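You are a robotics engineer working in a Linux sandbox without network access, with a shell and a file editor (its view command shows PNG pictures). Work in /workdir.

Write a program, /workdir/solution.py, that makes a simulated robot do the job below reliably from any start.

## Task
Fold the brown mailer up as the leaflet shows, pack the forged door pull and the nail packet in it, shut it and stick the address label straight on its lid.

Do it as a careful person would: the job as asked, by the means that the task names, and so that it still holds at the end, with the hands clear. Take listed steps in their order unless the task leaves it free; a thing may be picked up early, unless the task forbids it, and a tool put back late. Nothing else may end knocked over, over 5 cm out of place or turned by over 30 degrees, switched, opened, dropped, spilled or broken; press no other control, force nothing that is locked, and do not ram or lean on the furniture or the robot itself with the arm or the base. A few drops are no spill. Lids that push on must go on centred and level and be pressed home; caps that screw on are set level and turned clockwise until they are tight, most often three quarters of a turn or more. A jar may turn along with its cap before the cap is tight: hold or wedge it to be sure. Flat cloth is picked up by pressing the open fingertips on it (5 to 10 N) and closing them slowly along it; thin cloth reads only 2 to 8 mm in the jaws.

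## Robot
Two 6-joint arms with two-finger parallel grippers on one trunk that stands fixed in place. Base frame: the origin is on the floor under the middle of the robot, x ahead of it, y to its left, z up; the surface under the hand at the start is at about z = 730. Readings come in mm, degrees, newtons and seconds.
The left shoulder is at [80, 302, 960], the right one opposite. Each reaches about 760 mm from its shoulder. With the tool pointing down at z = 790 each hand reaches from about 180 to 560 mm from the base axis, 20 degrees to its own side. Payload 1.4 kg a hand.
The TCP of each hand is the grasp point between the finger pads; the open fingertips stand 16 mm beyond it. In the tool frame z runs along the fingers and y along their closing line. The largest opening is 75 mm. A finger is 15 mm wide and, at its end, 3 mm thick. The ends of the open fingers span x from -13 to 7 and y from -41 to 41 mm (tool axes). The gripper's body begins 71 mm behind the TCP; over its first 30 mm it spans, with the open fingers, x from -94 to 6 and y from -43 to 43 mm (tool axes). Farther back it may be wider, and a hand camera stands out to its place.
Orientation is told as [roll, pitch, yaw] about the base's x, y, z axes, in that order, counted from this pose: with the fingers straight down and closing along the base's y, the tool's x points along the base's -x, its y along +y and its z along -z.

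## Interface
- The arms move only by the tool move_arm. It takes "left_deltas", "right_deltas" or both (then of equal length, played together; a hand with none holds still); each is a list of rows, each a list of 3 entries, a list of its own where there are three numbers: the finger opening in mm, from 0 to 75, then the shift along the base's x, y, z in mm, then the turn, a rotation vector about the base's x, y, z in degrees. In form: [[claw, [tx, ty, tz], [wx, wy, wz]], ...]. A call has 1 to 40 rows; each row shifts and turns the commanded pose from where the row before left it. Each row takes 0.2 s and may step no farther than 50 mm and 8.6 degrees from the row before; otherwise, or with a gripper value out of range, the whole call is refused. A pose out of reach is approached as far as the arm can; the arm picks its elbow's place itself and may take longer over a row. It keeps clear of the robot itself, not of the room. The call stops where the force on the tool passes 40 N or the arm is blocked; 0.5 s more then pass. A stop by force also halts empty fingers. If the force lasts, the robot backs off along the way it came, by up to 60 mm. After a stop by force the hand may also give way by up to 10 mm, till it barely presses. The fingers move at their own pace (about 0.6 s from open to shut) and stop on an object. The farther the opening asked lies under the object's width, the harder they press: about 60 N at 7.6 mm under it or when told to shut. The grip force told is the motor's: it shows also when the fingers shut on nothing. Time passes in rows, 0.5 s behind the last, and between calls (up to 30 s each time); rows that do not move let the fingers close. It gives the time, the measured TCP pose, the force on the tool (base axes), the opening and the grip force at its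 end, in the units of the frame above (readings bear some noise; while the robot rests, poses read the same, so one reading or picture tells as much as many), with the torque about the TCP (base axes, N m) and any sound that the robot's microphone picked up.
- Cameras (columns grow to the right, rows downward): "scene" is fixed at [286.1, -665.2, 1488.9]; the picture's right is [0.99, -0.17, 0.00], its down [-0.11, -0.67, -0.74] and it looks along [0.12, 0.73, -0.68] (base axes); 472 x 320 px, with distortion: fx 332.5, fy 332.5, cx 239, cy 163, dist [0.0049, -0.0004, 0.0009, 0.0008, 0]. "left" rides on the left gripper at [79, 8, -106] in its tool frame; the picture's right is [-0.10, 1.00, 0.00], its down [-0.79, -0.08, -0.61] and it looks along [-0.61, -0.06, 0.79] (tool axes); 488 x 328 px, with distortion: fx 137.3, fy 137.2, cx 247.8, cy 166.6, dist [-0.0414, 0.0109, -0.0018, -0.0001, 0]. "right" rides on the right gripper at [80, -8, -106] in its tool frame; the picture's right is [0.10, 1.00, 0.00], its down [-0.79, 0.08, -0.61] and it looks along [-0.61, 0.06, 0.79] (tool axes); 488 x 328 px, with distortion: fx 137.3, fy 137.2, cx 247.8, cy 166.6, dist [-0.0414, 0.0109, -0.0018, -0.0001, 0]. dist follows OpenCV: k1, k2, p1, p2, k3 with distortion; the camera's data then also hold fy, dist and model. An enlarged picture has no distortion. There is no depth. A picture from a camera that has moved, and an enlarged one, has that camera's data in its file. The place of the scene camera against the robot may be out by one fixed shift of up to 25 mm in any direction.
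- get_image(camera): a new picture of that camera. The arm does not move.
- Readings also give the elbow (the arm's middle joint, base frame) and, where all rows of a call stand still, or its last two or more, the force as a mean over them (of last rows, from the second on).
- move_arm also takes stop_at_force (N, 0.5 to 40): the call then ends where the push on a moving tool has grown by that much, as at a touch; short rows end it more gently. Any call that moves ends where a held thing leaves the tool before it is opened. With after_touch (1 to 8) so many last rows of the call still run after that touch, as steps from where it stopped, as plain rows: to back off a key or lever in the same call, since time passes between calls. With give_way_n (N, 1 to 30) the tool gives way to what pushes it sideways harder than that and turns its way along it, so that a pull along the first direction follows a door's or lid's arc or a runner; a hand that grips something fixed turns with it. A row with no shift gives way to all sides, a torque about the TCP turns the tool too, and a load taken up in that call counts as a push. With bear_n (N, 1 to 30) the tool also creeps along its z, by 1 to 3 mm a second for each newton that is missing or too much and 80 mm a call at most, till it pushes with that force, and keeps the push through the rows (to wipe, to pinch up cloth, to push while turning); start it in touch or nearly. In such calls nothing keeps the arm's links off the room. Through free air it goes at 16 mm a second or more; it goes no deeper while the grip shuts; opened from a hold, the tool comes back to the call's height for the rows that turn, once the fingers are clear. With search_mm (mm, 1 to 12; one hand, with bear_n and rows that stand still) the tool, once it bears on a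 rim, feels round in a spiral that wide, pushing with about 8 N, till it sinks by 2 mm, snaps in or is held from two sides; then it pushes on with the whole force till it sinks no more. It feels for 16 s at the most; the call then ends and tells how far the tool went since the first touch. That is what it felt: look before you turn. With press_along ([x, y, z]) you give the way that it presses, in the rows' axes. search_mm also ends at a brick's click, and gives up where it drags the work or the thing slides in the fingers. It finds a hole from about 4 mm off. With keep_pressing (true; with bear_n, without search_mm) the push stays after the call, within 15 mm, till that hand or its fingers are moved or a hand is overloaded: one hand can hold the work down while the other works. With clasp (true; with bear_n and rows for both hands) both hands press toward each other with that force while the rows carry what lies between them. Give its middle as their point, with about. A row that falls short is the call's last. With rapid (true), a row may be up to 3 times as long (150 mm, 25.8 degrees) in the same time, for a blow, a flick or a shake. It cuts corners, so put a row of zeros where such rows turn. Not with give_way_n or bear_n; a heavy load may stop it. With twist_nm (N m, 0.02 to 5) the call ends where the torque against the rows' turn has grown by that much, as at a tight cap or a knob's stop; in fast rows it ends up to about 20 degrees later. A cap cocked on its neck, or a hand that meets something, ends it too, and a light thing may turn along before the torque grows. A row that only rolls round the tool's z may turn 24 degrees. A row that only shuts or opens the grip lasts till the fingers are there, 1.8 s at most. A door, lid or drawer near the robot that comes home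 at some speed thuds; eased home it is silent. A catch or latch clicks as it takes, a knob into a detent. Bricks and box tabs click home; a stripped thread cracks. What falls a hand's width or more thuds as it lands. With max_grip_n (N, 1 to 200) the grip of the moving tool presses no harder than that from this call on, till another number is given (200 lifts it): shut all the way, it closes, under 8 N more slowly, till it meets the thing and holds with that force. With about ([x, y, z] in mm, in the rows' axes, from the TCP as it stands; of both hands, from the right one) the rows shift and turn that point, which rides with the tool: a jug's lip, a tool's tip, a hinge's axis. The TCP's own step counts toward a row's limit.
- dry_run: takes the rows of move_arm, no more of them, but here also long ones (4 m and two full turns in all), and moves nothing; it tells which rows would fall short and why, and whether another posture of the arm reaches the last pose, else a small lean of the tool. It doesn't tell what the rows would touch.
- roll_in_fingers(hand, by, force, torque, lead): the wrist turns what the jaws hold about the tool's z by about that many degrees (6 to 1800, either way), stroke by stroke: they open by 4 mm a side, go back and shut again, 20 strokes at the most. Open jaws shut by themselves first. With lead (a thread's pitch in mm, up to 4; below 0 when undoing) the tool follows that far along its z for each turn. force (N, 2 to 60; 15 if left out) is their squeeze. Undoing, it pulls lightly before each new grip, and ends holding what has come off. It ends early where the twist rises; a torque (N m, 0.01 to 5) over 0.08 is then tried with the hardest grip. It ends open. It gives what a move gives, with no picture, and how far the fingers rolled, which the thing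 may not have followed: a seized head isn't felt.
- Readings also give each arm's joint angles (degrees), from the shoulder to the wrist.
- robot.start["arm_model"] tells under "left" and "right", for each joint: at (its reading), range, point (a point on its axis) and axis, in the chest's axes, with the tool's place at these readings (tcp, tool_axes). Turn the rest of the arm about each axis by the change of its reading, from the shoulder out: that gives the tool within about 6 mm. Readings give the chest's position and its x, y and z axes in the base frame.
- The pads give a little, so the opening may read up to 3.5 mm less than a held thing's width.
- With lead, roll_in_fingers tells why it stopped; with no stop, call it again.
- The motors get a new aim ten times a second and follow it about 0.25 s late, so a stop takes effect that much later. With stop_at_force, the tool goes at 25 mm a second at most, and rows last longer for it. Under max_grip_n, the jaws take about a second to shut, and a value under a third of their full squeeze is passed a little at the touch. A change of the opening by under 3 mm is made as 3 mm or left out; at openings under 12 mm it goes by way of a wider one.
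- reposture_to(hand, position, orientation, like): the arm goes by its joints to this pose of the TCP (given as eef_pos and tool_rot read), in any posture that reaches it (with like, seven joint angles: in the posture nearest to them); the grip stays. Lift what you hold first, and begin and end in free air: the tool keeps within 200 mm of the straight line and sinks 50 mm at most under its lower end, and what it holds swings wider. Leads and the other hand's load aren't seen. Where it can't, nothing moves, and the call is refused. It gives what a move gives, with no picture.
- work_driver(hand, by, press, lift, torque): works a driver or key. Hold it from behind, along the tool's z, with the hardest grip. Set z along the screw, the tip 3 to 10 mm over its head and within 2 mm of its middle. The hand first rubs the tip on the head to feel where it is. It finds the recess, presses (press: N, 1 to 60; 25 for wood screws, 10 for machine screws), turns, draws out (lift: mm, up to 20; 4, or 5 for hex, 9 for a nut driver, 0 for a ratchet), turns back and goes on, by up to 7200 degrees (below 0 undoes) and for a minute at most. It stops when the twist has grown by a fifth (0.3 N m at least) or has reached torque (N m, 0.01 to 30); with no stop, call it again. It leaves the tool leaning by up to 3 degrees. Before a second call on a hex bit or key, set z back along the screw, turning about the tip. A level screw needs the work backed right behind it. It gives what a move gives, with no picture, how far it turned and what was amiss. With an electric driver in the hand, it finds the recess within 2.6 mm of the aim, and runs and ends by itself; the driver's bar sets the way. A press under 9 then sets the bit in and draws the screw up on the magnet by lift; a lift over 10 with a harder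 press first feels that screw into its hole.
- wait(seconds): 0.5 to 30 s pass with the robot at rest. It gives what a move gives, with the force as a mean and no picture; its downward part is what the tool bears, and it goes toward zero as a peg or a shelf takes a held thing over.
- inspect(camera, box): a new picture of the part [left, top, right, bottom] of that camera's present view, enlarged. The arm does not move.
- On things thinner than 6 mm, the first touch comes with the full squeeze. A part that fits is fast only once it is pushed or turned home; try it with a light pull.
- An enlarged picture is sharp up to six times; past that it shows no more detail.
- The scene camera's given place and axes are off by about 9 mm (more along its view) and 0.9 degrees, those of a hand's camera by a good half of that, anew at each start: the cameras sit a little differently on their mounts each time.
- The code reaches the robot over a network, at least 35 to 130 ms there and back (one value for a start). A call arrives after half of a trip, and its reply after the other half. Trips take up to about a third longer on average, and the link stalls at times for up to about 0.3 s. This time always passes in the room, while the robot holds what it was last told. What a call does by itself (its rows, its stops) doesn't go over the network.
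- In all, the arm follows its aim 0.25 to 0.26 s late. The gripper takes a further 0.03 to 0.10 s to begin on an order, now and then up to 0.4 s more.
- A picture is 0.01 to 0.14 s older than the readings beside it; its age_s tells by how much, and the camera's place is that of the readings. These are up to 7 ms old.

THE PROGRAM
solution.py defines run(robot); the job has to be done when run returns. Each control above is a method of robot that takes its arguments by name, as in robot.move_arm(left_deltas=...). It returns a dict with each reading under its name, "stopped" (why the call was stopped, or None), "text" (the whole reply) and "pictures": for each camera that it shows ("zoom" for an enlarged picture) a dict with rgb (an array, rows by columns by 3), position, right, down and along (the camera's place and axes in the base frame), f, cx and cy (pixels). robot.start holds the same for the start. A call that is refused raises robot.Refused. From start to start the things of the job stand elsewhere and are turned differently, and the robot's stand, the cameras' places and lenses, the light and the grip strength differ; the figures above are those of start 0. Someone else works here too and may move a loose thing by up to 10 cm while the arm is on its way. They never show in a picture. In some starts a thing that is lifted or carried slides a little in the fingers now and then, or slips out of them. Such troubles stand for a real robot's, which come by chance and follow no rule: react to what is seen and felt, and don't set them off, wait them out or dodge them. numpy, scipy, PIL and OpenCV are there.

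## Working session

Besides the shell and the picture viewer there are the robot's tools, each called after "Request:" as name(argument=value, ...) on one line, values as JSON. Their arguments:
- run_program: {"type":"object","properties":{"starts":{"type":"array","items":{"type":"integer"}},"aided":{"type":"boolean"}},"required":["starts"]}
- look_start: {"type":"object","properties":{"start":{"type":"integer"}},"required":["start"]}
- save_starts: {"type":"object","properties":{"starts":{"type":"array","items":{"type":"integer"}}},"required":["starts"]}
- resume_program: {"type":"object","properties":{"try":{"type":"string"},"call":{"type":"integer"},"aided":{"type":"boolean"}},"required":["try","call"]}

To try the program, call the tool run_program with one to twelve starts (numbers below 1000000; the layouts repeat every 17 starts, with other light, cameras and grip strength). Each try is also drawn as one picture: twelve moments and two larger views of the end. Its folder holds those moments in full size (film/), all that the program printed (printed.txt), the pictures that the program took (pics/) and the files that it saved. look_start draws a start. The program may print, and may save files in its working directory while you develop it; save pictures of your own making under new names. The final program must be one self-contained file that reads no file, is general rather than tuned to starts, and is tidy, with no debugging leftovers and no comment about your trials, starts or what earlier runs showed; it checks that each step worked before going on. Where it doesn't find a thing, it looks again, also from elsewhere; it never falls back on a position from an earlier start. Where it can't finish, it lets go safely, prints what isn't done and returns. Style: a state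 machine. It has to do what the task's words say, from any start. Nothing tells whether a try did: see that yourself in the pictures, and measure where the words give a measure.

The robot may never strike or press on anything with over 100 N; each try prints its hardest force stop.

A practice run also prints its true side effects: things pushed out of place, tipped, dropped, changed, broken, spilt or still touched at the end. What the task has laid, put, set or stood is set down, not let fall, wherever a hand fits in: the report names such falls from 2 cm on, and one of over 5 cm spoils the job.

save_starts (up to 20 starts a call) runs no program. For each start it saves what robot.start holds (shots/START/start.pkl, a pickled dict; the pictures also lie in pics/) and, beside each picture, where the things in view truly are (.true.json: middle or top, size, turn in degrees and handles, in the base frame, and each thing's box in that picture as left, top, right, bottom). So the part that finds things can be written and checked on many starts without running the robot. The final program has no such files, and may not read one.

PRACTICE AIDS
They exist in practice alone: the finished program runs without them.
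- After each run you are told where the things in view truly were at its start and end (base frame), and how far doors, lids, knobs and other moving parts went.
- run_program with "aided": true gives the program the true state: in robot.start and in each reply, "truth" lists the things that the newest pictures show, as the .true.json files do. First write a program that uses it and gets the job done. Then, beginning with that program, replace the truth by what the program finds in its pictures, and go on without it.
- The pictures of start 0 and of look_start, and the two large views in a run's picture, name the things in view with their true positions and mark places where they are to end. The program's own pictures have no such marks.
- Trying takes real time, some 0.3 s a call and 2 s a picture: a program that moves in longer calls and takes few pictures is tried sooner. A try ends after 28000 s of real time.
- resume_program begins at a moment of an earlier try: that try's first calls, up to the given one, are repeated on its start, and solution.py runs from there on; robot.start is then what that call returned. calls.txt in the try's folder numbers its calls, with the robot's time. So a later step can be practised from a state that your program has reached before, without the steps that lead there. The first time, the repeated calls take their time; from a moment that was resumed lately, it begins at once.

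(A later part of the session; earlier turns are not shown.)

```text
truly, at the end (base frame, mm): brown mailer middle [364.0, 46.0, 731.0], turned -89.0 degrees; forged door pull middle [339.0, 43.0, 747.0], turned 91.0 degrees; address label middle [453.0, -329.0, 865.0], turned -56.0 degrees; brown mailer lid middle [365.0, 46.0, 780.0], turned to 91.0 degrees (shut 90.0, open 0.0); brown mailer right wall top middle [366.0, -39.0, 783.0], turned to 85.2 degrees (shut 90.0, open 0.0); label feeder middle [512.0, -300.0, 767.0], turned -55.0 degrees; brown mailer right lid wing middle [365.0, -28.0, 762.0], turned to 97.6 degrees (shut 90.0, open 0.0); brown mailer back wall middle [418.0, 47.0, 757.0], turned to 91.5 degrees (shut 90.0, open 0.0); brown mailer right inner wall middle [365.0, -35.0, 758.0], turned to 94.0 degrees (shut 90.0, open 0.0); brown mailer left wall top middle [363.0, 131.0, 783.0], turned to 80.9 degrees (shut 90.0, open 0.0); brown mailer right outer wall middle [366.0, -42.0, 757.0], turned to 89.5 degrees (shut 90.0, open 0.0); brown mailer tuck flap middle [313.0, 45.0, 756.0], turned to 88.5 degrees (shut 90.0, open 0.0); brown mailer front wall middle [310.0, 45.0, 757.0], turned to 89.0 degrees (shut 90.0, open 0.0); brown mailer left lid wing middle [363.0, 121.0, 762.0], turned to 95.3 degrees (shut 90.0, open 0.0); brown mailer left inner wall middle [363.0, 128.0, 759.0], turned to 98.2 degrees (shut 90.0, open 0.0); brown mailer left outer wall middle [363.0, 135.0, 757.0], turned to 89.5 degrees (shut 90.0, open 0.0)
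truly, parts that move: brown mailer left front ear turns from 90 (shut) to 0 (open) degrees: -0 at the start, -68.5 to 148.1 on the way, 89.5 at the end; brown mailer tuck flap turns from 90 (shut) to 0 (open) degrees: -0 at the start, -4.9 to 115.6 on the way, 88.5 at the end; brown mailer lid turns from 90 (shut) to 0 (open) degrees: -0 at the start, -27.9 to 91 on the way, 91 at the end; brown mailer right lid wing turns from 90 (shut) to 0 (open) degrees: 0 at the start, -1.6 to 167.7 on the way, 97.6 at the end; brown mailer front wall turns from 90 (shut) to 0 (open) degrees: 0 at the start, 0 to 157.8 on the way, 89 at the end; brown mailer left outer wall turns from 90 (shut) to 0 (open) degrees: -0 at the start, -0 to 90.5 on the way, 89.5 at the end; brown mailer left wall top turns from 90 (shut) to 0 (open) degrees: 0 at the start, 0 to 98.4 on the way, 80.9 at the end; brown mailer left inner wall turns from 90 (shut) to 0 (open) degrees: 0 at the start, 0 to 108.1 on the way, 98.2 at the end
stick_label: no free way for the left hand
stick_label: no free way for the left hand
stick_label: no free way for the left hand
stick_label: no free way for the left hand
stick_label: no free way for the left hand
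give_up @762 cpu 545 wall 3398

start 27: the program ran to its end; ended at 1497 s after 771 calls; force stops 0; side effects: none; picture: runs/097_start27/film.png
truly, at the start (base frame, mm): brown mailer middle [349.0, -67.0, 731.0], turned -31.0 degrees; forged door pull middle [459.0, 311.0, 744.0], turned 134.0 degrees; brown mailer inside top [351.0, -63.0, 733.0], turned -31.0 degrees; nail packet middle [305.0, 313.0, 739.0], turned -96.0 degrees; address label middle [534.0, -331.0, 805.0], turned -53.0 degrees; brown mailer left lid wing middle [347.0, 118.0, 731.0], turned to 0.0 degrees (shut 90.0, open 0.0); brown mailer right front ear middle [402.0, -189.0, 731.0], turned to -0.0 degrees (shut 90.0, open 0.0); brown mailer front wall middle [308.0, -135.0, 731.0], turned to 0.0 degrees (shut 90.0, open 0.0); brown mailer right outer wall middle [447.0, -125.0, 731.0], turned to -0.0 degrees (shut 90.0, open 0.0); brown mailer right wall top middle [472.0, -139.0, 731.0], turned to 0.0 degrees (shut 90.0, open 0.0); brown mailer tuck flap middle [467.0, 133.0, 731.0], turned to -0.0 degrees (shut 90.0, open 0.0); brown mailer lid middle [429.0, 69.0, 731.0], turned to -0.0 degrees (shut 90.0, open 0.0); brown mailer left back ear middle [295.0, 56.0, 731.0], turned to 0.0 degrees (shut 90.0, open 0.0); brown mailer right inner wall middle [496.0, -154.0, 731.0], turned to 0.0 degrees (shut 90.0, open 0.0); brown mailer right back ear middle [482.0, -55.0, 731.0], turned to 0.0 degrees (shut 90.0, open 0.0); brown mailer back wall middle [389.0, 2.0, 731.0], turned to -0.0 degrees (shut 90.0, open 0.0)
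truly, at the end (base frame, mm): brown mailer middle [372.0, 48.0, 731.0], turned -89.0 degrees; forged door pull middle [352.0, 43.0, 747.0], turned 92.0 degrees; brown mailer inside top [376.0, 48.0, 733.0], turned -89.0 degrees; address label middle [372.0, 47.0, 782.0], turned -86.0 degrees; brown mailer lid middle [372.0, 48.0, 780.0], turned to 91.5 degrees (shut 90.0, open 0.0); brown mailer front wall middle [317.0, 46.0, 757.0], turned to 89.4 degrees (shut 90.0, open 0.0); brown mailer tuck flap middle [320.0, 46.0, 756.0], turned to 88.0 degrees (shut 90.0, open 0.0); brown mailer right wall top middle [374.0, -38.0, 783.0], turned to 81.5 degrees (shut 90.0, open 0.0); brown mailer left wall top middle [370.0, 133.0, 783.0], turned to 80.5 degrees (shut 90.0, open 0.0); brown mailer right lid wing middle [374.0, -28.0, 762.0], turned to 94.1 degrees (shut 90.0, open 0.0); brown mailer left lid wing middle [370.0, 123.0, 762.0], turned to 95.6 degrees (shut 90.0, open 0.0); brown mailer right inner wall middle [374.0, -34.0, 758.0], turned to 97.6 degrees (shut 90.0, open 0.0); brown mailer left inner wall middle [370.0, 129.0, 759.0], turned to 98.6 degrees (shut 90.0, open 0.0); brown mailer back wall middle [425.0, 49.0, 757.0], turned to 91.0 degrees (shut 90.0, open 0.0); brown mailer right outer wall middle [374.0, -41.0, 757.0], turned to 89.5 degrees (shut 90.0, open 0.0); brown mailer left outer wall middle [369.0, 136.0, 757.0], turned to 89.5 degrees (shut 90.0, open 0.0)
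truly, parts that move: brown mailer left lid wing turns from 90 (shut) to 0 (open) degrees: 0 at the start, 0 to 164.7 on the way, 95.6 at the end; brown mailer right front ear turns from 90 (shut) to 0 (open) degrees: -0 at the start, -73.2 to 148.2 on the way, 89.5 at the end; brown mailer front wall turns from 90 (shut) to 0 (open) degrees: 0 at the start, 0 to 159.2 on the way, 89.4 at the end; brown mailer right outer wall turns from 90 (shut) to 0 (open) degrees: -0 at the start, -0 to 90.5 on the way, 89.5 at the end; brown mailer right wall top turns from 90 (shut) to 0 (open) degrees: 0 at the start, 0 to 98.9 on the way, 81.5 at the end; brown mailer tuck flap turns from 90 (shut) to 0 (open) degrees: -0 at the start, -4.6 to 111.2 on the way, 88 at the end; brown mailer lid turns from 90 (shut) to 0 (open) degrees: -0 at the start, -26.1 to 91.5 on the way, 91.5 at the end; brown mailer left back ear turns from 90 (shut) to 0 (open) degrees: 0 at the start, -54.2 to 136.6 on the way, 89.5 at the end
done @771 cpu 362 wall 2967

start 28: the program ran to its end; ended at 1713 s after 849 calls; force stops 0; side effects: none; picture: runs/097_start28/film.png
truly, at the start (base frame, mm): brown mailer middle [388.0, 97.0, 731.0], turned 155.0 degrees; forged door pull middle [546.0, 308.0, 744.0], turned 96.0 degrees; brown mailer inside top [386.0, 93.0, 733.0], turned 155.0 degrees; nail packet middle [429.0, 301.0, 739.0], turned 3.0 degrees; address label middle [494.0, -269.0, 805.0], turned -87.0 degrees; brown mailer right front ear middle [323.0, 213.0, 731.0], turned to -0.0 degrees (shut 90.0, open 0.0); brown mailer lid middle [321.0, -46.0, 731.0], turned to -0.0 degrees (shut 90.0, open 0.0); brown mailer right lid wing middle [234.0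, -7.0, 731.0], turned to 0.0 degrees (shut 90.0, open 0.0); brown mailer tuck flap middle [289.0, -113.0, 731.0], turned to -0.0 degrees (shut 90.0, open 0.0); brown mailer back wall middle [354.0, 24.0, 731.0], turned to -0.0 degrees (shut 90.0, open 0.0); brown mailer front wall middle [421.0, 168.0, 731.0], turned to 0.0 degrees (shut 90.0, open 0.0); brown mailer right back ear middle [256.0, 72.0, 731.0], turned to 0.0 degrees (shut 90.0, open 0.0); brown mailer left lid wing middle [407.0, -87.0, 731.0], turned to 0.0 degrees (shut 90.0, open 0.0); brown mailer right outer wall middle [284.0, 145.0, 731.0], turned to -0.0 degrees (shut 90.0, open 0.0); brown mailer right wall top middle [258.0, 157.0, 731.0], turned to 0.0 degrees (shut 90.0, open 0.0); brown mailer right inner wall middle [233.0, 169.0, 731.0], turned to 0.0 degrees (shut 90.0, open 0.0)
truly, at the end (base frame, mm): forged door pull middle [364.0, 58.0, 747.0], turned -93.0 degrees; brown mailer inside top [391.0, 53.0, 733.0], turned -93.0 degrees; address label middle [387.0, 51.0, 782.0], turned -89.0 degrees; brown mailer lid middle [388.0, 53.0, 780.0], turned to 91.5 degrees (shut 90.0, open 0.0); brown mailer front wall middle [333.0, 56.0, 757.0], turned to 89.4 degrees (shut 90.0, open 0.0); brown mailer tuck flap middle [336.0, 56.0, 756.0], turned to 88.0 degrees (shut 90.0, open 0.0); brown mailer right wall top middle [382.0, -32.0, 783.0], turned to 80.6 degrees (shut 90.0, open 0.0); brown mailer left wall top middle [392.0, 138.0, 783.0], turned to 80.5 degrees (shut 90.0, open 0.0); brown mailer right lid wing middle [383.0, -22.0, 762.0], turned to 95.4 degrees (shut 90.0, open 0.0); brown mailer right inner wall middle [382.0, -28.0, 759.0], turned to 98.5 degrees (shut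 90.0, open 0.0); brown mailer left inner wall middle [392.0, 134.0, 759.0], turned to 98.5 degrees (shut 90.0, open 0.0); brown mailer left front ear middle [362.0, 140.0, 756.0], turned to 89.5 degrees (shut 90.0, open 0.0); brown mailer back wall middle [441.0, 50.0, 757.0], turned to 91.0 degrees (shut 90.0, open 0.0); brown mailer right outer wall middle [382.0, -35.0, 757.0], turned to 89.5 degrees (shut 90.0, open 0.0); brown mailer left outer wall middle [393.0, 141.0, 757.0], turned to 89.5 degrees (shut 90.0, open 0.0); label feeder middle [547.0, -228.0, 767.0], turned -100.0 degrees
truly, parts that move: brown mailer right front ear turns from 90 (shut) to 0 (open) degrees: -0 at the start, -72.9 to 148.5 on the way, 89.5 at the end; brown mailer lid turns from 90 (shut) to 0 (open) degrees: -0 at the start, -27.9 to 91.5 on the way, 91.5 at the end; brown mailer right lid wing turns from 90 (shut) to 0 (open) degrees: 0 at the start, -1.8 to 164.5 on the way, 95.4 at the end; brown mailer tuck flap turns from 90 (shut) to 0 (open) degrees: -0 at the start, -6.3 to 119.8 on the way, 88 at the end; brown mailer back wall turns from 90 (shut) to 0 (open) degrees: -0 at the start, -0.2 to 158.6 on the way, 91 at the end; brown mailer front wall turns from 90 (shut) to 0 (open) degrees: 0 at the start, 0 to 159 on the way, 89.4 at the end; brown mailer right back ear turns from 90 (shut) to 0 (open) degrees: 0 at the start, -66.3 to 139.2 on the way, 89.5 at the end; brown mailer left lid wing turns from 90 (shut) to 0 (open) degrees: 0 at the start, 0 to 169.6 on the way, 97.3 at the end
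stick_label: the label has stayed on its feeder
done @849 cpu 454 wall 3381

start 46: the program ran to its end; ended at 1853 s after 845 calls; force stops 0; side effects: none; picture: runs/097_start46/film.png
truly, at the start (base frame, mm): brown mailer middle [306.0, -54.0, 731.0], turned 27.0 degrees; forged door pull middle [383.0, 319.0, 744.0], turned 81.0 degrees; brown mailer inside top [304.0, -50.0, 733.0], turned 27.0 degrees; nail packet middle [246.0, 270.0, 739.0], turned -62.0 degrees; address label middle [302.0, -328.0, 805.0], turned -72.0 degrees; brown mailer front wall middle [342.0, -125.0, 731.0], turned to 0.0 degrees (shut 90.0, open 0.0); brown mailer left front ear middle [244.0, -172.0, 731.0], turned to -0.0 degrees (shut 90.0, open 0.0); brown mailer left outer wall middle [204.0, -105.0, 731.0], turned to -0.0 degrees (shut 90.0, open 0.0); brown mailer right front ear middle [438.0, -75.0, 731.0], turned to -0.0 degrees (shut 90.0, open 0.0); brown mailer left wall top middle [179.0, -118.0, 731.0], turned to -0.0 degrees (shut 90.0, open 0.0); brown mailer back wall middle [270.0, 17.0, 731.0], turned to -0.0 degrees (shut 90.0, open 0.0); label feeder middle [359.0, -309.0, 767.0], turned -72.0 degrees; brown mailer right outer wall middle [408.0, -3.0, 731.0], turned to -0.0 degrees (shut 90.0, open 0.0); brown mailer left inner wall middle [153.0, -131.0, 731.0], turned to -0.0 degrees (shut 90.0, open 0.0); brown mailer right lid wing middle [320.0, 131.0, 731.0], turned to 0.0 degrees (shut 90.0, open 0.0); brown mailer left back ear middle [174.0, -33.0, 731.0], turned to 0.0 degrees (shut 90.0, open 0.0)
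truly, at the end (base frame, mm): brown mailer middle [377.0, 44.0, 731.0], turned -88.0 degrees; forged door pull middle [354.0, 39.0, 747.0], turned 94.0 degrees; address label middle [376.0, 45.0, 782.0], turned 93.0 degrees; brown mailer lid middle [377.0, 44.0, 780.0], turned to 91.5 degrees (shut 90.0, open 0.0); brown mailer front wall middle [322.0, 43.0, 757.0], turned to 89.4 degrees (shut 90.0, open 0.0); brown mailer tuck flap middle [325.0, 42.0, 756.0], turned to 88.0 degrees (shut 90.0, open 0.0); brown mailer right wall top middle [379.0, -41.0, 782.0], turned to 92.0 degrees (shut 90.0, open 0.0); brown mailer left wall top middle [374.0, 129.0, 782.0], turned to 91.1 degrees (shut 90.0, open 0.0); brown mailer right lid wing middle [379.0, -31.0, 762.0], turned to 95.0 degrees (shut 90.0, open 0.0); brown mailer left lid wing middle [375.0, 119.0, 762.0], turned to 96.5 degrees (shut 90.0, open 0.0); brown mailer right inner wall middle [379.0, -37.0, 757.0], turned to 87.2 degrees (shut 90.0, open 0.0); brown mailer back wall middle [430.0, 45.0, 757.0], turned to 91.0 degrees (shut 90.0, open 0.0); brown mailer left front ear middle [343.0, 128.0, 756.0], turned to 89.5 degrees (shut 90.0, open 0.0); brown mailer left inner wall middle [374.0, 125.0, 757.0], turned to 88.1 degrees (shut 90.0, open 0.0); brown mailer right outer wall middle [379.0, -44.0, 757.0], turned to 89.4 degrees (shut 90.0, open 0.0); brown mailer left outer wall middle [374.0, 133.0, 757.0], turned to 89.4 degrees (shut 90.0, open 0.0)
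truly, parts that move: brown mailer front wall turns from 90 (shut) to 0 (open) degrees: 0 at the start, 0 to 158 on the way, 89.4 at the end; brown mailer left front ear turns from 90 (shut) to 0 (open) degrees: -0 at the start, -69.7 to 148.6 on the way, 89.5 at the end; brown mailer left outer wall turns from 90 (shut) to 0 (open) degrees: -0 at the start, -0 to 90.5 on the way, 89.4 at the end; brown mailer right front ear turns from 90 (shut) to 0 (open) degrees: -0 at the start, -69.7 to 148.1 on the way, 89.5 at the end; brown mailer left wall top turns from 90 (shut) to 0 (open) degrees: -0 at the start, -0.1 to 98.7 on the way, 91.1 at the end; brown mailer back wall turns from 90 (shut) to 0 (open) degrees: -0 at the start, -0.2 to 151.5 on the way, 91 at the end; brown mailer right outer wall turns from 90 (shut) to 0 (open) degrees: -0 at the start, -0 to 90.5 on the way, 89.4 at the end; brown mailer left inner wall turns from 90 (shut) to 0 (open) degrees: -0 at the start, -0 to 111.2 on the way, 88.1 at the end
curl_lid: the pull is not in the jaws
done @845 cpu 566 wall 3497

start 30: the program ran to its end; ended at 1414 s after 764 calls; force stops 0; side effects: none; picture: runs/097_start30/film.png
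truly, at the start (base frame, mm): brown mailer middle [439.0, 127.0, 731.0], turned 141.0 degrees; forged door pull middle [475.0, 286.0, 744.0], turned -7.0 degrees; brown mailer inside top [437.0, 123.0, 733.0], turned 141.0 degrees; nail packet middle [590.0, 365.0, 739.0], turned -127.0 degrees; address label middle [559.0, -180.0, 805.0], turned -87.0 degrees; brown mailer tuck flap middle [293.0, -54.0, 731.0], turned to -0.0 degrees (shut 90.0, open 0.0); brown mailer lid middle [340.0, 4.0, 731.0], turned to -0.0 degrees (shut 90.0, open 0.0); brown mailer right lid wing middle [265.0, 63.0, 731.0], turned to 0.0 degrees (shut 90.0, open 0.0); brown mailer right inner wall middle [306.0, 234.0, 731.0], turned to 0.0 degrees (shut 90.0, open 0.0); brown mailer left lid wing middle [414.0, -57.0, 731.0], turned to 0.0 degrees (shut 90.0, open 0.0); brown mailer right wall top middle [328.0, 216.0, 731.0], turned to 0.0 degrees (shut 90.0, open 0.0); brown mailer right outer wall middle [350.0, 198.0, 731.0], turned to -0.0 degrees (shut 90.0, open 0.0); brown mailer back wall middle [389.0, 65.0, 731.0], turned to -0.0 degrees (shut 90.0, open 0.0); brown mailer right front ear middle [404.0, 255.0, 731.0], turned to -0.0 degrees (shut 90.0, open 0.0); brown mailer right back ear middle [306.0, 134.0, 731.0], turned to 0.0 degrees (shut 90.0, open 0.0); brown mailer left back ear middle [474.0, -2.0, 731.0], turned to 0.0 degrees (shut 90.0, open 0.0)
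truly, at the end (base frame, mm): brown mailer middle [385.0, 56.0, 731.0], turned -91.0 degrees; forged door pull middle [364.0, 57.0, 747.0], turned -91.0 degrees; address label middle [578.0, -66.0, 730.0], turned 159.0 degrees; label feeder middle [620.0, -177.0, 767.0], turned -87.0 degrees; brown mailer right wall top middle [384.0, -29.0, 783.0], turned to 81.0 degrees (shut 90.0, open 0.0); brown mailer right outer wall middle [383.0, -32.0, 757.0], turned to 89.5 degrees (shut 90.0, open 0.0); brown mailer right lid wing middle [384.0, -19.0, 762.0], turned to 95.2 degrees (shut 90.0, open 0.0); brown mailer back wall middle [438.0, 55.0, 757.0], turned to 91.4 degrees (shut 90.0, open 0.0); brown mailer lid middle [385.0, 56.0, 780.0], turned to 91.1 degrees (shut 90.0, open 0.0); brown mailer tuck flap middle [333.0, 56.0, 756.0], turned to 88.4 degrees (shut 90.0, open 0.0); brown mailer front wall middle [330.0, 57.0, 757.0], turned to 89.0 degrees (shut 90.0, open 0.0); brown mailer left wall top middle [386.0, 141.0, 782.0], turned to 91.8 degrees (shut 90.0, open 0.0); brown mailer left lid wing middle [386.0, 133.0, 762.0], turned to 88.7 degrees (shut 90.0, open 0.0); brown mailer left inner wall middle [386.0, 137.0, 757.0], turned to 87.4 degrees (shut 90.0, open 0.0); brown mailer left outer wall middle [386.0, 145.0, 757.0], turned to 89.4 degrees (shut 90.0, open 0.0); brown mailer left front ear middle [355.0, 142.0, 756.0], turned to 89.5 degrees (shut 90.0, open 0.0)
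truly, parts that move: brown mailer tuck flap turns from 90 (shut) to 0 (open) degrees: -0 at the start, -6.8 to 109.1 on the way, 88.4 at the end; brown mailer lid turns from 90 (shut) to 0 (open) degrees: -0 at the start, -24.2 to 91.1 on the way, 91.1 at the end; brown mailer right lid wing turns from 90 (shut) to 0 (open) degrees: 0 at the start, -1.3 to 165.5 on the way, 95.2 at the end; brown mailer right inner wall turns from 90 (shut) to 0 (open) degrees: 0 at the start, 0 to 105.8 on the way, 98 at the end; brown mailer left lid wing turns from 90 (shut) to 0 (open) degrees: 0 at the start, -1.1 to 166.6 on the way, 88.7 at the end; brown mailer right wall top turns from 90 (shut) to 0 (open) degrees: 0 at the start, 0 to 99.4 on the way, 81 at the end; brown mailer right outer wall turns from 90 (shut) to 0 (open) degrees: -0 at the start, -0.2 to 90.5 on the way, 89.5 at the end; brown mailer back wall turns from 90 (shut) to 0 (open) degrees: -0 at the start, -0.3 to 155.6 on the way, 91.4 at the end
stick_label: the label is lost
give_up @764 cpu 296 wall 2686

start 33: the program ran to its end; ended at 299 s after 127 calls; force stops 0; side effects: none; picture: runs/097_start33/film.png
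truly, at the start (base frame, mm): brown mailer middle [261.0, 25.0, 731.0], turned -63.0 degrees; forged door pull middle [476.0, 294.0, 744.0], turned -105.0 degrees; brown mailer inside top [265.0, 27.0, 733.0], turned -63.0 degrees; nail packet middle [251.0, 351.0, 739.0], turned -64.0 degrees; address label middle [367.0, -215.0, 805.0], turned -92.0 degrees; brown mailer right outer wall middle [312.0, -77.0, 731.0], turned to -0.0 degrees (shut 90.0, open 0.0); brown mailer front wall middle [190.0, -10.0, 731.0], turned to 0.0 degrees (shut 90.0, open 0.0); brown mailer right front ear middle [240.0, -107.0, 731.0], turned to -0.0 degrees (shut 90.0, open 0.0); brown mailer right wall top middle [325.0, -102.0, 731.0], turned to 0.0 degrees (shut 90.0, open 0.0); brown mailer back wall middle [332.0, 61.0, 731.0], turned to -0.0 degrees (shut 90.0, open 0.0); brown mailer right back ear middle [380.0, -37.0, 731.0], turned to 0.0 degrees (shut 90.0, open 0.0); brown mailer right inner wall middle [338.0, -128.0, 731.0], turned to 0.0 degrees (shut 90.0, open 0.0); brown mailer left outer wall middle [210.0, 127.0, 731.0], turned to -0.0 degrees (shut 90.0, open 0.0); brown mailer left front ear middle [143.0, 87.0, 731.0], turned to -0.0 degrees (shut 90.0, open 0.0); brown mailer right lid wing middle [446.0, 11.0, 731.0], turned to 0.0 degrees (shut 90.0, open 0.0); brown mailer lid middle [402.0, 96.0, 731.0], turned to -0.0 degrees (shut 90.0, open 0.0)
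truly, at the end (base frame, mm): brown mailer middle [261.0, 25.0, 731.0], turned -63.0 degrees; forged door pull middle [476.0, 294.0, 744.0], turned -105.0 degrees; brown mailer inside top [265.0, 27.0, 733.0], turned -63.0 degrees; nail packet middle [251.0, 351.0, 739.0], turned -64.0 degrees; address label middle [367.0, -215.0, 805.0], turned -92.0 degrees; brown mailer left inner wall middle [185.0, 178.0, 731.0], turned to 0.0 degrees (shut 90.0, open 0.0); brown mailer left back ear middle [283.0, 157.0, 731.0], turned to 0.0 degrees (shut 90.0, open 0.0); brown mailer left lid wing middle [360.0, 182.0, 731.0], turned to 0.0 degrees (shut 90.0, open 0.0); brown mailer left wall top middle [197.0, 153.0, 731.0], turned to 0.0 degrees (shut 90.0, open 0.0); brown mailer left outer wall middle [210.0, 127.0, 731.0], turned to -0.0 degrees (shut 90.0, open 0.0); brown mailer left front ear middle [143.0, 87.0, 731.0], turned to -0.0 degrees (shut 90.0, open 0.0); brown mailer lid middle [402.0, 96.0, 731.0], turned to -0.0 degrees (shut 90.0, open 0.0); brown mailer back wall middle [332.0, 61.0, 731.0], turned to -0.0 degrees (shut 90.0, open 0.0); brown mailer tuck flap middle [468.0, 129.0, 731.0], turned to -0.0 degrees (shut 90.0, open 0.0); brown mailer front wall middle [190.0, -10.0, 731.0], turned to 0.0 degrees (shut 90.0, open 0.0); label feeder middle [427.0, -216.0, 767.0], turned -92.0 degrees
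truly, parts that move: brown mailer right outer wall turns from 90 (shut) to 0 (open) degrees: -0 at the start, -0 to -0 on the way, -0 at the end; brown mailer front wall turns from 90 (shut) to 0 (open) degrees: 0 at the start, 0 to 0 on the way, 0 at the end; brown mailer right front ear turns from 90 (shut) to 0 (open) degrees: -0 at the start, -0 to -0 on the way, -0 at the end; brown mailer right wall top turns from 90 (shut) to 0 (open) degrees: 0 at the start, 0 to 0 on the way, 0 at the end; brown mailer back wall turns from 90 (shut) to 0 (open) degrees: -0 at the start, -0 to -0 on the way, -0 at the end; brown mailer right back ear turns from 90 (shut) to 0 (open) degrees: 0 at the start, 0 to 0 on the way, 0 at the end; brown mailer right inner wall turns from 90 (shut) to 0 (open) degrees: 0 at the start, 0 to 0 on the way, 0 at the end; brown mailer left outer wall turns from 90 (shut) to 0 (open) degrees: -0 at the start, -0 to -0 on the way, -0 at the end
curl_lid: the packet has been moved
curl_lid: the packet has been moved
curl_lid: the packet has been moved
curl_lid: the packet has been moved
curl_lid: the packet has been moved
give_up @127 cpu 135 wall 748

start 34: the program ran to its end; ended at 1247 s after 602 calls; force stops 0; side effects: none; picture: runs/097_start34/film.png
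truly, at the start (base frame, mm): brown mailer middle [461.0, 122.0, 731.0], turned -144.0 degrees; forged door pull middle [532.0, 425.0, 744.0], turned -133.0 degrees; brown mailer inside top [463.0, 119.0, 733.0], turned -144.0 degrees; nail packet middle [419.0, 307.0, 739.0], turned 31.0 degrees; address label middle [386.0, -305.0, 805.0], turned -126.0 degrees; brown mailer right inner wall middle [322.0, 22.0, 731.0], turned to 0.0 degrees (shut 90.0, open 0.0); brown mailer right wall top middle [345.0, 39.0, 731.0], turned to 0.0 degrees (shut 90.0, open 0.0); brown mailer right outer wall middle [369.0, 56.0, 731.0], turned to -0.0 degrees (shut 90.0, open 0.0); brown mailer right back ear middle [419.0, -4.0, 731.0], turned to 0.0 degrees (shut 90.0, open 0.0); brown mailer right front ear middle [327.0, 122.0, 731.0], turned to -0.0 degrees (shut 90.0, open 0.0); brown mailer front wall middle [415.0, 187.0, 731.0], turned to 0.0 degrees (shut 90.0, open 0.0); brown mailer right lid wing middle [477.0, -62.0, 731.0], turned to 0.0 degrees (shut 90.0, open 0.0); brown mailer left front ear middle [503.0, 249.0, 731.0], turned to -0.0 degrees (shut 90.0, open 0.0); brown mailer back wall middle [508.0, 58.0, 731.0], turned to -0.0 degrees (shut 90.0, open 0.0); brown mailer lid middle [553.0, -5.0, 731.0], turned to -0.0 degrees (shut 90.0, open 0.0); brown mailer left outer wall middle [553.0, 189.0, 731.0], turned to -0.0 degrees (shut 90.0, open 0.0)
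truly, at the end (base frame, mm): brown mailer middle [542.0, -189.0, 791.0], turned -126.0 degrees; forged door pull middle [532.0, 425.0, 744.0], turned -133.0 degrees; brown mailer inside top [541.0, -188.0, 795.0], turned -126.0 degrees; nail packet middle [400.0, 46.0, 739.0], turned -89.0 degrees; address label middle [386.0, -305.0, 805.0], turned -126.0 degrees; brown mailer lid middle [465.0, -133.0, 802.0], turned to 34.3 degrees (shut 90.0, open 0.0); brown mailer left lid wing middle [519.0, -54.0, 803.0], turned to -5.9 degrees (shut 90.0, open 0.0); brown mailer right lid wing middle [407.0, -208.0, 803.0], turned to -5.8 degrees (shut 90.0, open 0.0); brown mailer tuck flap middle [423.0, -102.0, 749.0], turned to 11.2 degrees (shut 90.0, open 0.0); brown mailer back wall middle [517.0, -170.0, 841.0], turned to 91.3 degrees (shut 90.0, open 0.0); brown mailer left outer wall middle [574.0, -102.0, 788.0], turned to 89.4 degrees (shut 90.0, open 0.0); brown mailer right outer wall middle [469.0, -246.0, 788.0], turned to 89.4 degrees (shut 90.0, open 0.0); label feeder middle [435.0, -341.0, 767.0], turned -126.0 degrees
truly, parts that move: brown mailer right inner wall turns from 90 (shut) to 0 (open) degrees: 0 at the start, 0 to 108.8 on the way, 91.3 at the end; brown mailer right wall top turns from 90 (shut) to 0 (open) degrees: 0 at the start, -0.2 to 99.5 on the way, 87.9 at the end; brown mailer right outer wall turns from 90 (shut) to 0 (open) degrees: -0 at the start, -0 to 90.5 on the way, 89.4 at the end; brown mailer right back ear turns from 90 (shut) to 0 (open) degrees: 0 at the start, -48.9 to 139.3 on the way, 89.5 at the end; brown mailer right front ear turns from 90 (shut) to 0 (open) degrees: -0 at the start, -74.5 to 147.8 on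 the way, 89.5 at the end; brown mailer front wall turns from 90 (shut) to 0 (open) degrees: 0 at the start, 0 to 159.7 on the way, 90.5 at the end; brown mailer right lid wing turns from 90 (shut) to 0 (open) degrees: 0 at the start, -5.8 to 0.2 on the way, -5.8 at the end; brown mailer left front ear turns from 90 (shut) to 0 (open) degrees: -0 at the start, -74.5 to 149 on the way, 89.5 at the end
pack: the mailer is not seen
pack: the mailer is not seen
pack: the mailer is not seen
pack: the mailer is not seen
pack: the mailer is not seen
give_up @602 cpu 378 wall 2548

start 36: the program ran to its end; ended at 1683 s after 791 calls; force stops 0; side effects: none; picture: runs/097_start36/film.png
truly, at the start (base frame, mm): brown mailer middle [252.0, -10.0, 731.0], turned -93.0 degrees; forged door pull middle [330.0, 336.0, 744.0], turned -174.0 degrees; brown mailer inside top [256.0, -10.0, 733.0], turned -93.0 degrees; nail packet middle [375.0, 252.0, 739.0], turned 37.0 degrees; address label middle [425.0, -362.0, 805.0], turned -61.0 degrees; brown mailer right back ear middle [324.0, -122.0, 731.0], turned to 0.0 degrees (shut 90.0, open 0.0); brown mailer right outer wall middle [246.0, -123.0, 731.0], turned to -0.0 degrees (shut 90.0, open 0.0); brown mailer right lid wing middle [405.0, -113.0, 731.0], turned to 0.0 degrees (shut 90.0, open 0.0); brown mailer back wall middle [331.0, -14.0, 731.0], turned to -0.0 degrees (shut 90.0, open 0.0); brown mailer right wall top middle [245.0, -152.0, 731.0], turned to 0.0 degrees (shut 90.0, open 0.0); brown mailer right inner wall middle [243.0, -181.0, 731.0], turned to 0.0 degrees (shut 90.0, open 0.0); brown mailer lid middle [409.0, -17.0, 731.0], turned to -0.0 degrees (shut 90.0, open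 0.0); brown mailer left inner wall middle [260.0, 161.0, 731.0], turned to 0.0 degrees (shut 90.0, open 0.0); brown mailer left wall top middle [259.0, 133.0, 731.0], turned to 0.0 degrees (shut 90.0, open 0.0); brown mailer left outer wall middle [257.0, 104.0, 731.0], turned to -0.0 degrees (shut 90.0, open 0.0); brown mailer left back ear middle [335.0, 95.0, 731.0], turned to 0.0 degrees (shut 90.0, open 0.0)
truly, at the end (base frame, mm): brown mailer middle [431.0, 142.0, 731.0], turned -81.0 degrees; forged door pull middle [410.0, 151.0, 747.0], turned 106.0 degrees; address label middle [551.0, 177.0, 730.0], turned 92.0 degrees; label feeder middle [478.0, -332.0, 767.0], turned -61.0 degrees; brown mailer left wall top middle [418.0, 226.0, 782.0], turned to 90.8 degrees (shut 90.0, open 0.0); brown mailer left outer wall middle [418.0, 229.0, 757.0], turned to 89.4 degrees (shut 90.0, open 0.0); brown mailer left inner wall middle [419.0, 222.0, 757.0], turned to 88.5 degrees (shut 90.0, open 0.0); brown mailer left lid wing middle [420.0, 217.0, 762.0], turned to 94.7 degrees (shut 90.0, open 0.0); brown mailer right wall top middle [445.0, 58.0, 783.0], turned to 82.0 degrees (shut 90.0, open 0.0); brown mailer right outer wall middle [445.0, 55.0, 757.0], turned to 89.5 degrees (shut 90.0, open 0.0); brown mailer lid middle [432.0, 142.0, 780.0], turned to 91.2 degrees (shut 90.0, open 0.0)
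truly, parts that move: brown mailer right back ear turns from 90 (shut) to 0 (open) degrees: 0 at the start, -64.6 to 139.4 on the way, 89.5 at the end; brown mailer right outer wall turns from 90 (shut) to 0 (open) degrees: -0 at the start, -0.1 to 90.5 on the way, 89.5 at the end; brown mailer right lid wing turns from 90 (shut) to 0 (open) degrees: 0 at the start, 0 to 166.8 on the way, 97 at the end; brown mailer back wall turns from 90 (shut) to 0 (open) degrees: -0 at the start, -0.3 to 158.1 on the way, 91 at the end; brown mailer right wall top turns from 90 (shut) to 0 (open) degrees: 0 at the start, 0 to 99.4 on the way, 82 at the end; brown mailer right inner wall turns from 90 (shut) to 0 (open) degrees: 0 at the start, 0 to 111.3 on the way, 97.9 at the end; brown mailer lid turns from 90 (shut) to 0 (open) degrees: -0 at the start, -26.9 to 91.2 on the way, 91.2 at the end; brown mailer left inner wall turns from 90 (shut) to 0 (open) degrees: 0 at the start, 0 to 110.3 on the way, 88.5 at the end
stick_label: the label is lost
give_up @791 cpu 499 wall 3397

start 41: the program ran to its end; ended at 1713 s after 769 calls; force stops 0; side effects: none; picture: runs/097_start41/film.png
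truly, at the start (base frame, mm): brown mailer middle [405.0, 13.0, 731.0], turned 25.0 degrees; forged door pull middle [584.0, 341.0, 744.0], turned -150.0 degrees; brown mailer inside top [403.0, 17.0, 733.0], turned 25.0 degrees; nail packet middle [479.0, 441.0, 739.0], turned 16.0 degrees; address label middle [334.0, -326.0, 805.0], turned -96.0 degrees; brown mailer left wall top middle [275.0, -47.0, 731.0], turned to 0.0 degrees (shut 90.0, open 0.0); brown mailer left inner wall middle [249.0, -59.0, 731.0], turned to 0.0 degrees (shut 90.0, open 0.0); brown mailer left outer wall middle [301.0, -35.0, 731.0], turned to -0.0 degrees (shut 90.0, open 0.0); brown mailer left front ear middle [339.0, -103.0, 731.0], turned to -0.0 degrees (shut 90.0, open 0.0); brown mailer left back ear middle [273.0, 38.0, 731.0], turned to 0.0 degrees (shut 90.0, open 0.0); brown mailer front wall middle [438.0, -59.0, 731.0], turned to 0.0 degrees (shut 90.0, open 0.0); brown mailer back wall middle [371.0, 85.0, 731.0], turned to -0.0 degrees (shut 90.0, open 0.0); brown mailer left lid wing middle [251.0, 117.0, 731.0], turned to 0.0 degrees (shut 90.0, open 0.0); brown mailer lid middle [338.0, 156.0, 731.0], turned to -0.0 degrees (shut 90.0, open 0.0); brown mailer right outer wall middle [508.0, 61.0, 731.0], turned to -0.0 degrees (shut 90.0, open 0.0); brown mailer right front ear middle [536.0, -12.0, 731.0], turned to -0.0 degrees (shut 90.0, open 0.0)
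truly, at the end (base frame, mm): brown mailer middle [386.0, 42.0, 731.0], turned -91.0 degrees; forged door pull middle [364.0, 40.0, 747.0], turned 89.0 degrees; brown mailer inside top [390.0, 42.0, 733.0], turned -91.0 degrees; address label middle [386.0, 43.0, 782.0], turned -88.0 degrees; brown mailer lid middle [386.0, 42.0, 780.0], turned to 91.5 degrees (shut 90.0, open 0.0); brown mailer front wall middle [331.0, 43.0, 757.0], turned to 89.4 degrees (shut 90.0, open 0.0); brown mailer tuck flap middle [334.0, 43.0, 756.0], turned to 88.0 degrees (shut 90.0, open 0.0); brown mailer right wall top middle [383.0, -43.0, 783.0], turned to 80.8 degrees (shut 90.0, open 0.0); brown mailer left wall top middle [388.0, 127.0, 783.0], turned to 80.6 degrees (shut 90.0, open 0.0); brown mailer right lid wing middle [384.0, -33.0, 762.0], turned to 97.4 degrees (shut 90.0, open 0.0); brown mailer left lid wing middle [388.0, 117.0, 762.0], turned to 95.3 degrees (shut 90.0, open 0.0); brown mailer right inner wall middle [384.0, -39.0, 759.0], turned to 98.3 degrees (shut 90.0, open 0.0); brown mailer left inner wall middle [388.0, 124.0, 759.0], turned to 98.5 degrees (shut 90.0, open 0.0); brown mailer left front ear middle [357.0, 128.0, 756.0], turned to 89.5 degrees (shut 90.0, open 0.0); brown mailer back wall middle [439.0, 41.0, 757.0], turned to 91.0 degrees (shut 90.0, open 0.0); brown mailer right outer wall middle [383.0, -46.0, 757.0], turned to 89.5 degrees (shut 90.0, open 0.0)
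truly, parts that move: brown mailer left wall top turns from 90 (shut) to 0 (open) degrees: 0 at the start, 0 to 98.7 on the way, 80.6 at the end; brown mailer left inner wall turns from 90 (shut) to 0 (open) degrees: 0 at the start, 0 to 109 on the way, 98.5 at the end; brown mailer left outer wall turns from 90 (shut) to 0 (open) degrees: -0 at the start, -0 to 90.5 on the way, 89.5 at the end; brown mailer left front ear turns from 90 (shut) to 0 (open) degrees: -0 at the start, -69.5 to 150.4 on the way, 89.5 at the end; brown mailer left back ear turns from 90 (shut) to 0 (open) degrees: 0 at the start, -57.9 to 141.5 on the way, 89.5 at the end; brown mailer front wall turns from 90 (shut) to 0 (open) degrees: 0 at the start, 0 to 158 on the way, 89.4 at the end; brown mailer back wall turns from 90 (shut) to 0 (open) degrees: -0 at the start, -0.2 to 156 on the way, 91 at the end; brown mailer left lid wing turns from 90 (shut) to 0 (open) degrees: 0 at the start, 0 to 165.4 on the way, 95.3 at the end
done @769 cpu 481 wall 3280

start 31: the program ran to its end; ended at 1947 s after 944 calls; force stops 0; side effects: none; picture: runs/097_start31/film.png
truly, at the start (base frame, mm): brown mailer middle [369.0, 156.0, 731.0], turned 27.0 degrees; forged door pull middle [553.0, 464.0, 744.0], turned -70.0 degrees; brown mailer inside top [367.0, 160.0, 733.0], turned 27.0 degrees; nail packet middle [312.0, 448.0, 739.0], turned -19.0 degrees; address label middle [395.0, -119.0, 805.0], turned -87.0 degrees; brown mailer left front ear middle [307.0, 37.0, 731.0], turned to -0.0 degrees (shut 90.0, open 0.0); brown mailer left wall top middle [241.0, 91.0, 731.0], turned to -0.0 degrees (shut 90.0, open 0.0); brown mailer left inner wall middle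 [216.0, 79.0, 731.0], turned to -0.0 degrees (shut 90.0, open 0.0); brown mailer left outer wall middle [267.0, 105.0, 731.0], turned to -0.0 degrees (shut 90.0, open 0.0); brown mailer front wall middle [405.0, 86.0, 731.0], turned to 0.0 degrees (shut 90.0, open 0.0); label feeder middle [456.0, -115.0, 767.0], turned -87.0 degrees; brown mailer left back ear middle [237.0, 177.0, 731.0], turned to 0.0 degrees (shut 90.0, open 0.0); brown mailer lid middle [297.0, 297.0, 731.0], turned to -0.0 degrees (shut 90.0, open 0.0); brown mailer tuck flap middle [264.0, 363.0, 731.0], turned to -0.0 degrees (shut 90.0, open 0.0); brown mailer left lid wing middle [212.0, 254.0, 731.0], turned to 0.0 degrees (shut 90.0, open 0.0); brown mailer back wall middle [332.0, 227.0, 731.0], turned to -0.0 degrees (shut 90.0, open 0.0)
truly, at the end (base frame, mm): brown mailer middle [346.0, 73.0, 731.0], turned -86.0 degrees; forged door pull middle [328.0, 75.0, 747.0], turned 94.0 degrees; nail packet middle [363.0, 71.0, 742.0], turned -89.0 degrees; address label middle [395.0, -119.0, 805.0], turned -87.0 degrees; brown mailer back wall middle [399.0, 76.0, 757.0], turned to 91.1 degrees (shut 90.0, open 0.0); brown mailer tuck flap middle [293.0, 69.0, 836.0], turned to 55.7 degrees (shut 90.0, open 0.0); brown mailer lid middle [356.0, 74.0, 813.0], turned to 53.4 degrees (shut 90.0, open 0.0); brown mailer left lid wing middle [340.0, 147.0, 799.0], turned to 97.1 degrees (shut 90.0, open 0.0); brown mailer left wall top middle [340.0, 158.0, 783.0], turned to 81.5 degrees (shut 90.0, open 0.0); brown mailer right lid wing middle [349.0, -2.0, 799.0], turned to 96.1 degrees (shut 90.0, open 0.0); brown mailer left outer wall middle [340.0, 161.0, 757.0], turned to 89.5 degrees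 (shut 90.0, open 0.0); brown mailer right wall top middle [351.0, -12.0, 783.0], turned to 80.7 degrees (shut 90.0, open 0.0); brown mailer right inner wall middle [351.0, -8.0, 759.0], turned to 98.4 degrees (shut 90.0, open 0.0); brown mailer front wall middle [292.0, 70.0, 757.0], turned to 90.2 degrees (shut 90.0, open 0.0); brown mailer right outer wall middle [352.0, -15.0, 757.0], turned to 89.5 degrees (shut 90.0, open 0.0); label feeder middle [456.0, -115.0, 767.0], turned -87.0 degrees
truly, parts that move: brown mailer left front ear turns from 90 (shut) to 0 (open) degrees: -0 at the start, -71.4 to 154.6 on the way, 89.5 at the end; brown mailer left wall top turns from 90 (shut) to 0 (open) degrees: -0 at the start, -0.1 to 99.4 on the way, 81.5 at the end; brown mailer left inner wall turns from 90 (shut) to 0 (open) degrees: -0 at the start, -0 to 103.1 on the way, 97.7 at the end; brown mailer left outer wall turns from 90 (shut) to 0 (open) degrees: -0 at the start, -0.9 to 90.5 on the way, 89.5 at the end; brown mailer front wall turns from 90 (shut) to 0 (open) degrees: 0 at the start, 0 to 158.6 on the way, 90.2 at the end; brown mailer left back ear turns from 90 (shut) to 0 (open) degrees: 0 at the start, -69.1 to 140.3 on the way, 89.5 at the end; brown mailer lid turns from 90 (shut) to 0 (open) degrees: -0 at the start, -29.8 to 86.9 on the way, 53.4 at the end; brown mailer tuck flap turns from 90 (shut) to 0 (open) degrees: -0 at the start, -3.9 to 95.2 on the way, 55.7 at the end
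shut: the lid does not stay shut
shut: the tuck flap does not bend in
shut: the tuck flap does not bend in
shut: the tuck flap does not bend in
shut: the tuck flap does not bend in
give_up @944 cpu 628 wall 3755
```

```bash
cd /workdir; for s in 21 30 36 28 18 27 37 46 41; do echo "-- $s"; sed -n '/== take_label/,$p' runs/097_start$s/trace.txt | grep -E "^#[0-9]+ (in|grip|off|down)|^pinch|^label|TROUBLE|^seen" | sed -E 's/box \[[^]]*\] -?[0-9]+ //; s/Pinch\(hand=//; s/mirror=|roll=|turn=|slope=//g; s/\.0([],])/\1/g' | uniq | cut -c1-100 | head -$( [ $s = 28 ] && echo 14 || ([ $s = 21 -o $s = 30 -o $s = 36 ] && echo 8 || echo 5)); done
```

```text
-- 21
pinch 'left', -1, 180, 65, 17, y=-11) [4.8]
label [ 458. -333.] -52.5
#745 in [462, -334, 805] -55.0 tilt 0 [75. 76.]
#747 grip [461, -336, 808] -59.0 tilt 14 [68. 87.]
#750 off [454, -329, 862] -56.0 tilt 24 [114. 151.]
TROUBLE stick_label NoWay('no free way for the left hand')
-- 30
pinch 'left', -1, 180, 65, 12, y=-16) [6.8]
label [ 550. -187.] -87.0
#729 in [559, -180, 805] -87.0 tilt 0 [75. 76.]
#731 grip [559, -180, 808] -87.0 tilt 0 [75. 82.]
#734 off [555, -174, 866] -88.0 tilt 18 [121. 150.]
seen held label [ 60.4 -26.4   0. ] -22.0 0.17
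seen held label [  4.6 -58.1   0. ] -15.0 0.24
TROUBLE stick_label Trouble('the label is lost', 'give_up')
-- 36
pinch 'left', -1, 180, 75, 12, y=-16) [3.9]
label [ 425. -359.] -58.0
#756 in [425, -362, 805] -61.0 tilt 0 [75. 76.]
#758 grip [425, -362, 808] -61.0 tilt 0 [75. 81.]
#761 off [420, -354, 863] -61.0 tilt 19 [119. 147.]
seen held label [ 18.2 -33.9   0. ] -24.0 0.22
seen held label [ 16.4 -51.9   0. ] 3.0 0.15
TROUBLE stick_label Trouble('the label is lost', 'give_up')
-- 28
pinch 'left', -1, 180, 55, 12, y=-11) [7.3]
label [ 510. -277.] -85.5
#746 in [494, -269, 805] -87.0 tilt 0 [75. 76.]
#748 grip [494, -271, 807] -87.0 tilt 1 [75. 78.]
#751 off [479, -256, 821] -93.0 tilt 15 [ 78. 103.]
seen held label [ 29.6 -30.4   0. ] -15.0 0.18
seen held label [-16.2 -64.3   0. ] -18.0 0.16
TROUBLE stick_label Trouble('the label has stayed on its feeder', 'take_label')
pinch 'left', -1, 180, 55, 12, y=-11) [7.3]
label [ 488. -219.] -100.0
#793 in [487, -218, 805] -100.0 tilt 0 [75. 76.]
#795 grip [488, -219, 809] -99.0 tilt 4 [75. 83.]
#798 off [481, -207, 868] -101.0 tilt 18 [124. 152.]
seen held label [ 3.9 -3.2  0. ] -12.0 0.79
-- 18
pinch 'left', -1, 180, 75, 17, y=-16) [1.3]
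label [ 406. -315.] -58.0
#774 in [395, -313, 805] -60.0 tilt 0 [75. 76.]
#776 grip [391, -317, 805] -66.0 tilt 32 [57. 94.]
#779 off [387, -308, 859] -61.0 tilt 23 [111. 147.]
-- 27
pinch 'left', -1, 180, 65, 12, y=-16) [6.8]
label [ 537. -337.] -51.5
#714 in [534, -331, 805] -53.0 tilt 0 [75. 76.]
#716 grip [534, -331, 808] -53.0 tilt 0 [75. 82.]
#719 off [527, -325, 870] -53.0 tilt 16 [127. 153.]
-- 37
pinch 'right', -1, 0, 110, 12, y=-16) [-5.1]
label [ 314. -394.] -69.5
#795 in [319, -396, 805] -69.0 tilt 0 [75. 76.]
#797 grip [319, -396, 808] -69.0 tilt 0 [75. 81.]
#800 off [319, -386, 864] -70.0 tilt 19 [121. 148.]
-- 46
pinch 'right', -1, 0, 105, 12, y=-16) [-5.]
label [ 300. -327.] -72.0
#792 in [302, -328, 805] -72.0 tilt 0 [75. 76.]
#794 grip [302, -328, 808] -72.0 tilt 0 [75. 81.]
#797 off [298, -319, 863] -73.0 tilt 20 [119. 147.]
-- 41
pinch 'left', -1, 180, 75, 12, y=-16) [4.4]
label [ 332. -324.] -94.5
#718 in [334, -326, 805] -96.0 tilt 0 [75. 76.]
#720 grip [334, -326, 808] -96.0 tilt 0 [75. 81.]
#723 off [331, -317, 865] -96.0 tilt 19 [121. 149.]
```

```bash
cd /workdir; for s in 30 36; do echo "-- $s"; sed -n '/== stick_label/,$p' runs/097_start$s/trace.txt | sed -E 's/ fe\+.*ERR/ ERR/' | cut -c1-150 | head -16; done; echo; sed -n '/== take_label/,$p' runs/097_start28/trace.txt | grep -v "^[0-9]* .*face\|ERR" | cut -c1-130 | head -16
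```

```text
-- 30
== stick_label @734 cpu 266
guard right 0
guard right 20
guard right 45
738 1371s move_arm face:80/retire:190 lF[ 0  0 -3] g75.0 rF[1 0 0] g75.0  
739 1376s move_arm aim_label:706/face:81 lF[ 1  1 -2] g75.0 rF[-1  0  1] g75.0  
#742 aim_label (380,50,-92) fr89 ba91 li91 tu88 ERR [-1.4  1.4  0.4] 0.77 tuck:8 wing+:-24 wing-:7 BAD
744 1383s move_arm aim_label:709/approach:182 lF[ 1 -1  1] g0.0 rF[-1 -1  1] g75.0  
745 1385s move_arm stick_label:729/aim_label:710 lF[-2  2  4] g0.0 rF[-1 -2  1] g75.0  
seen held label [ 60.4 -26.4   0. ] -22.0 0.17
#747 seen [578.0, -66.0, 730.0] 159.0 box [118.6 195.1   0. ] -110 tilt 180 [0. 1.]
749 1390s move_arm aim_label:706/face:78 lF[-1  1  4] g0.0 rF[-5 -7 -2] g75.0  
#752 aim_label (380,50,-92) fr89 ba91 li91 tu88 ERR [-1.7  1.4  0.3] 0.71 tuck:8 wing+:-25 wing-:7 BAD
754 1392s move_arm aim_label:709/approach:182 lF[ 0 -1 -5] g0.0 rF[-5 -5 -1] g75.0  
755 1393s move_arm stick_label:729/aim_label:710 lF[1 2 3] g0.0 rF[-5 -5 -1] g75.0  
seen held label [  4.6 -58.1   0. ] -15.0 0.24
-- 36
== stick_label @761 cpu 465
guard right 0
guard right 20
guard right 45
765 1632s move_arm face:80/retire:190 lF[ 1  1 -2] g75.0 rF[-1  0 -1] g74.6  
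766 1636s move_arm aim_label:706/face:81 lF[ 1  1 -1] g75.0 rF[-4 -6 -1] g74.6  
#769 aim_label (374,44,-89) fr89 ba92 li91 tu88 ERR [-2.  -3.  -0.9] 0.57 wing-:18 BAD
771 1643s move_arm aim_label:709/approach:182 lF[1 0 0] g13.2 rF[-1 -2  0] g74.6  
772 1645s move_arm stick_label:729/aim_label:710 lF[0 1 2] g12.7 rF[ 0 -1  0] g74.6  
seen held label [ 18.2 -33.9   0. ] -24.0 0.22
#774 seen [352.0, 56.0, 817.0] -117.0 box [-16.4 -24.7  87. ] -28 tilt 82 [ 51. 122.]
776 1650s move_arm aim_label:706/face:78 lF[-1  1  3] g12.3 rF[ 3  2 -1] g74.6  
#779 aim_label (374,44,-89) fr89 ba91 li91 tu88 ERR [-1.6 -3.2 -0.8] 0.58 wing-:18 BAD
781 1652s move_arm aim_label:709/approach:182 lF[-1 -1  0] g12.5 rF[2 1 0] g74.6  
782 1654s move_arm stick_label:729/aim_label:710 lF[0 1 4] g12.5 rF[ 2  1 -1] g74.6  
seen held label [ 16.4 -51.9   0. ] 3.0 0.15

== take_label @735 cpu 350
pinch Pinch(hand='left', mirror=-1, roll=180, turn=55, slope=12, y=-11) [7.3]
736 1452s move_arm take_label:671/retire:190 lF[ 2  0 -1] g75.0 rF[ 4 -4  2] g74.6  
label [ 510. -277.] -85.5
741 1469s move_arm step:779/take_label:677 lF[ 0 -1  1] g26.3 rF[ 2 -2  0] g74.6  
742 1470s move_arm step:779/take_label:679 lF[-5  5  6] g26.3 rF[ 2 -2  0] g74.6  
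743 1471s move_arm step:779/take_label:679 lF[-5  4  4] g26.3 rF[ 2 -2  0] g74.6  
744 1473s move_arm step:779/take_label:679 lF[-5  6  4] g26.3 rF[ 2 -1  1] g74.6  
745 1474s move_arm step:779/take_label:679 lF[-6  6  4] g26.3 rF[ 2 -2  0] g74.6  
#746 in [494.0, -269.0, 805.0] -87.0 box [315.  123.7  75. ] 6 tilt 0 [75. 76.]
747 1480s move_arm step:779/take_label:681 lF[ 2 -3 -3] g5.7 rF[ 1 -2  0] g74.6  
#748 grip [494.0, -271.0, 807.0] -87.0 box [317.  123.8  77. ] 6 tilt 1 [75. 78.]
749 1483s move_arm step:779/take_label:683 lF[ 11 -12 -15] g4.3 rF[ 2 -1  0] g74.6  
750 1484s move_arm step:779/take_label:684 lF[ 12 -13 -18] g3.9 rF[ 2 -1  0] g74.6  
#751 off [479.0, -256.0, 821.0] -93.0 box [302.8 108.   91. ] 0 tilt 15 [ 78. 103.]
== stick_label @751 cpu 358
```

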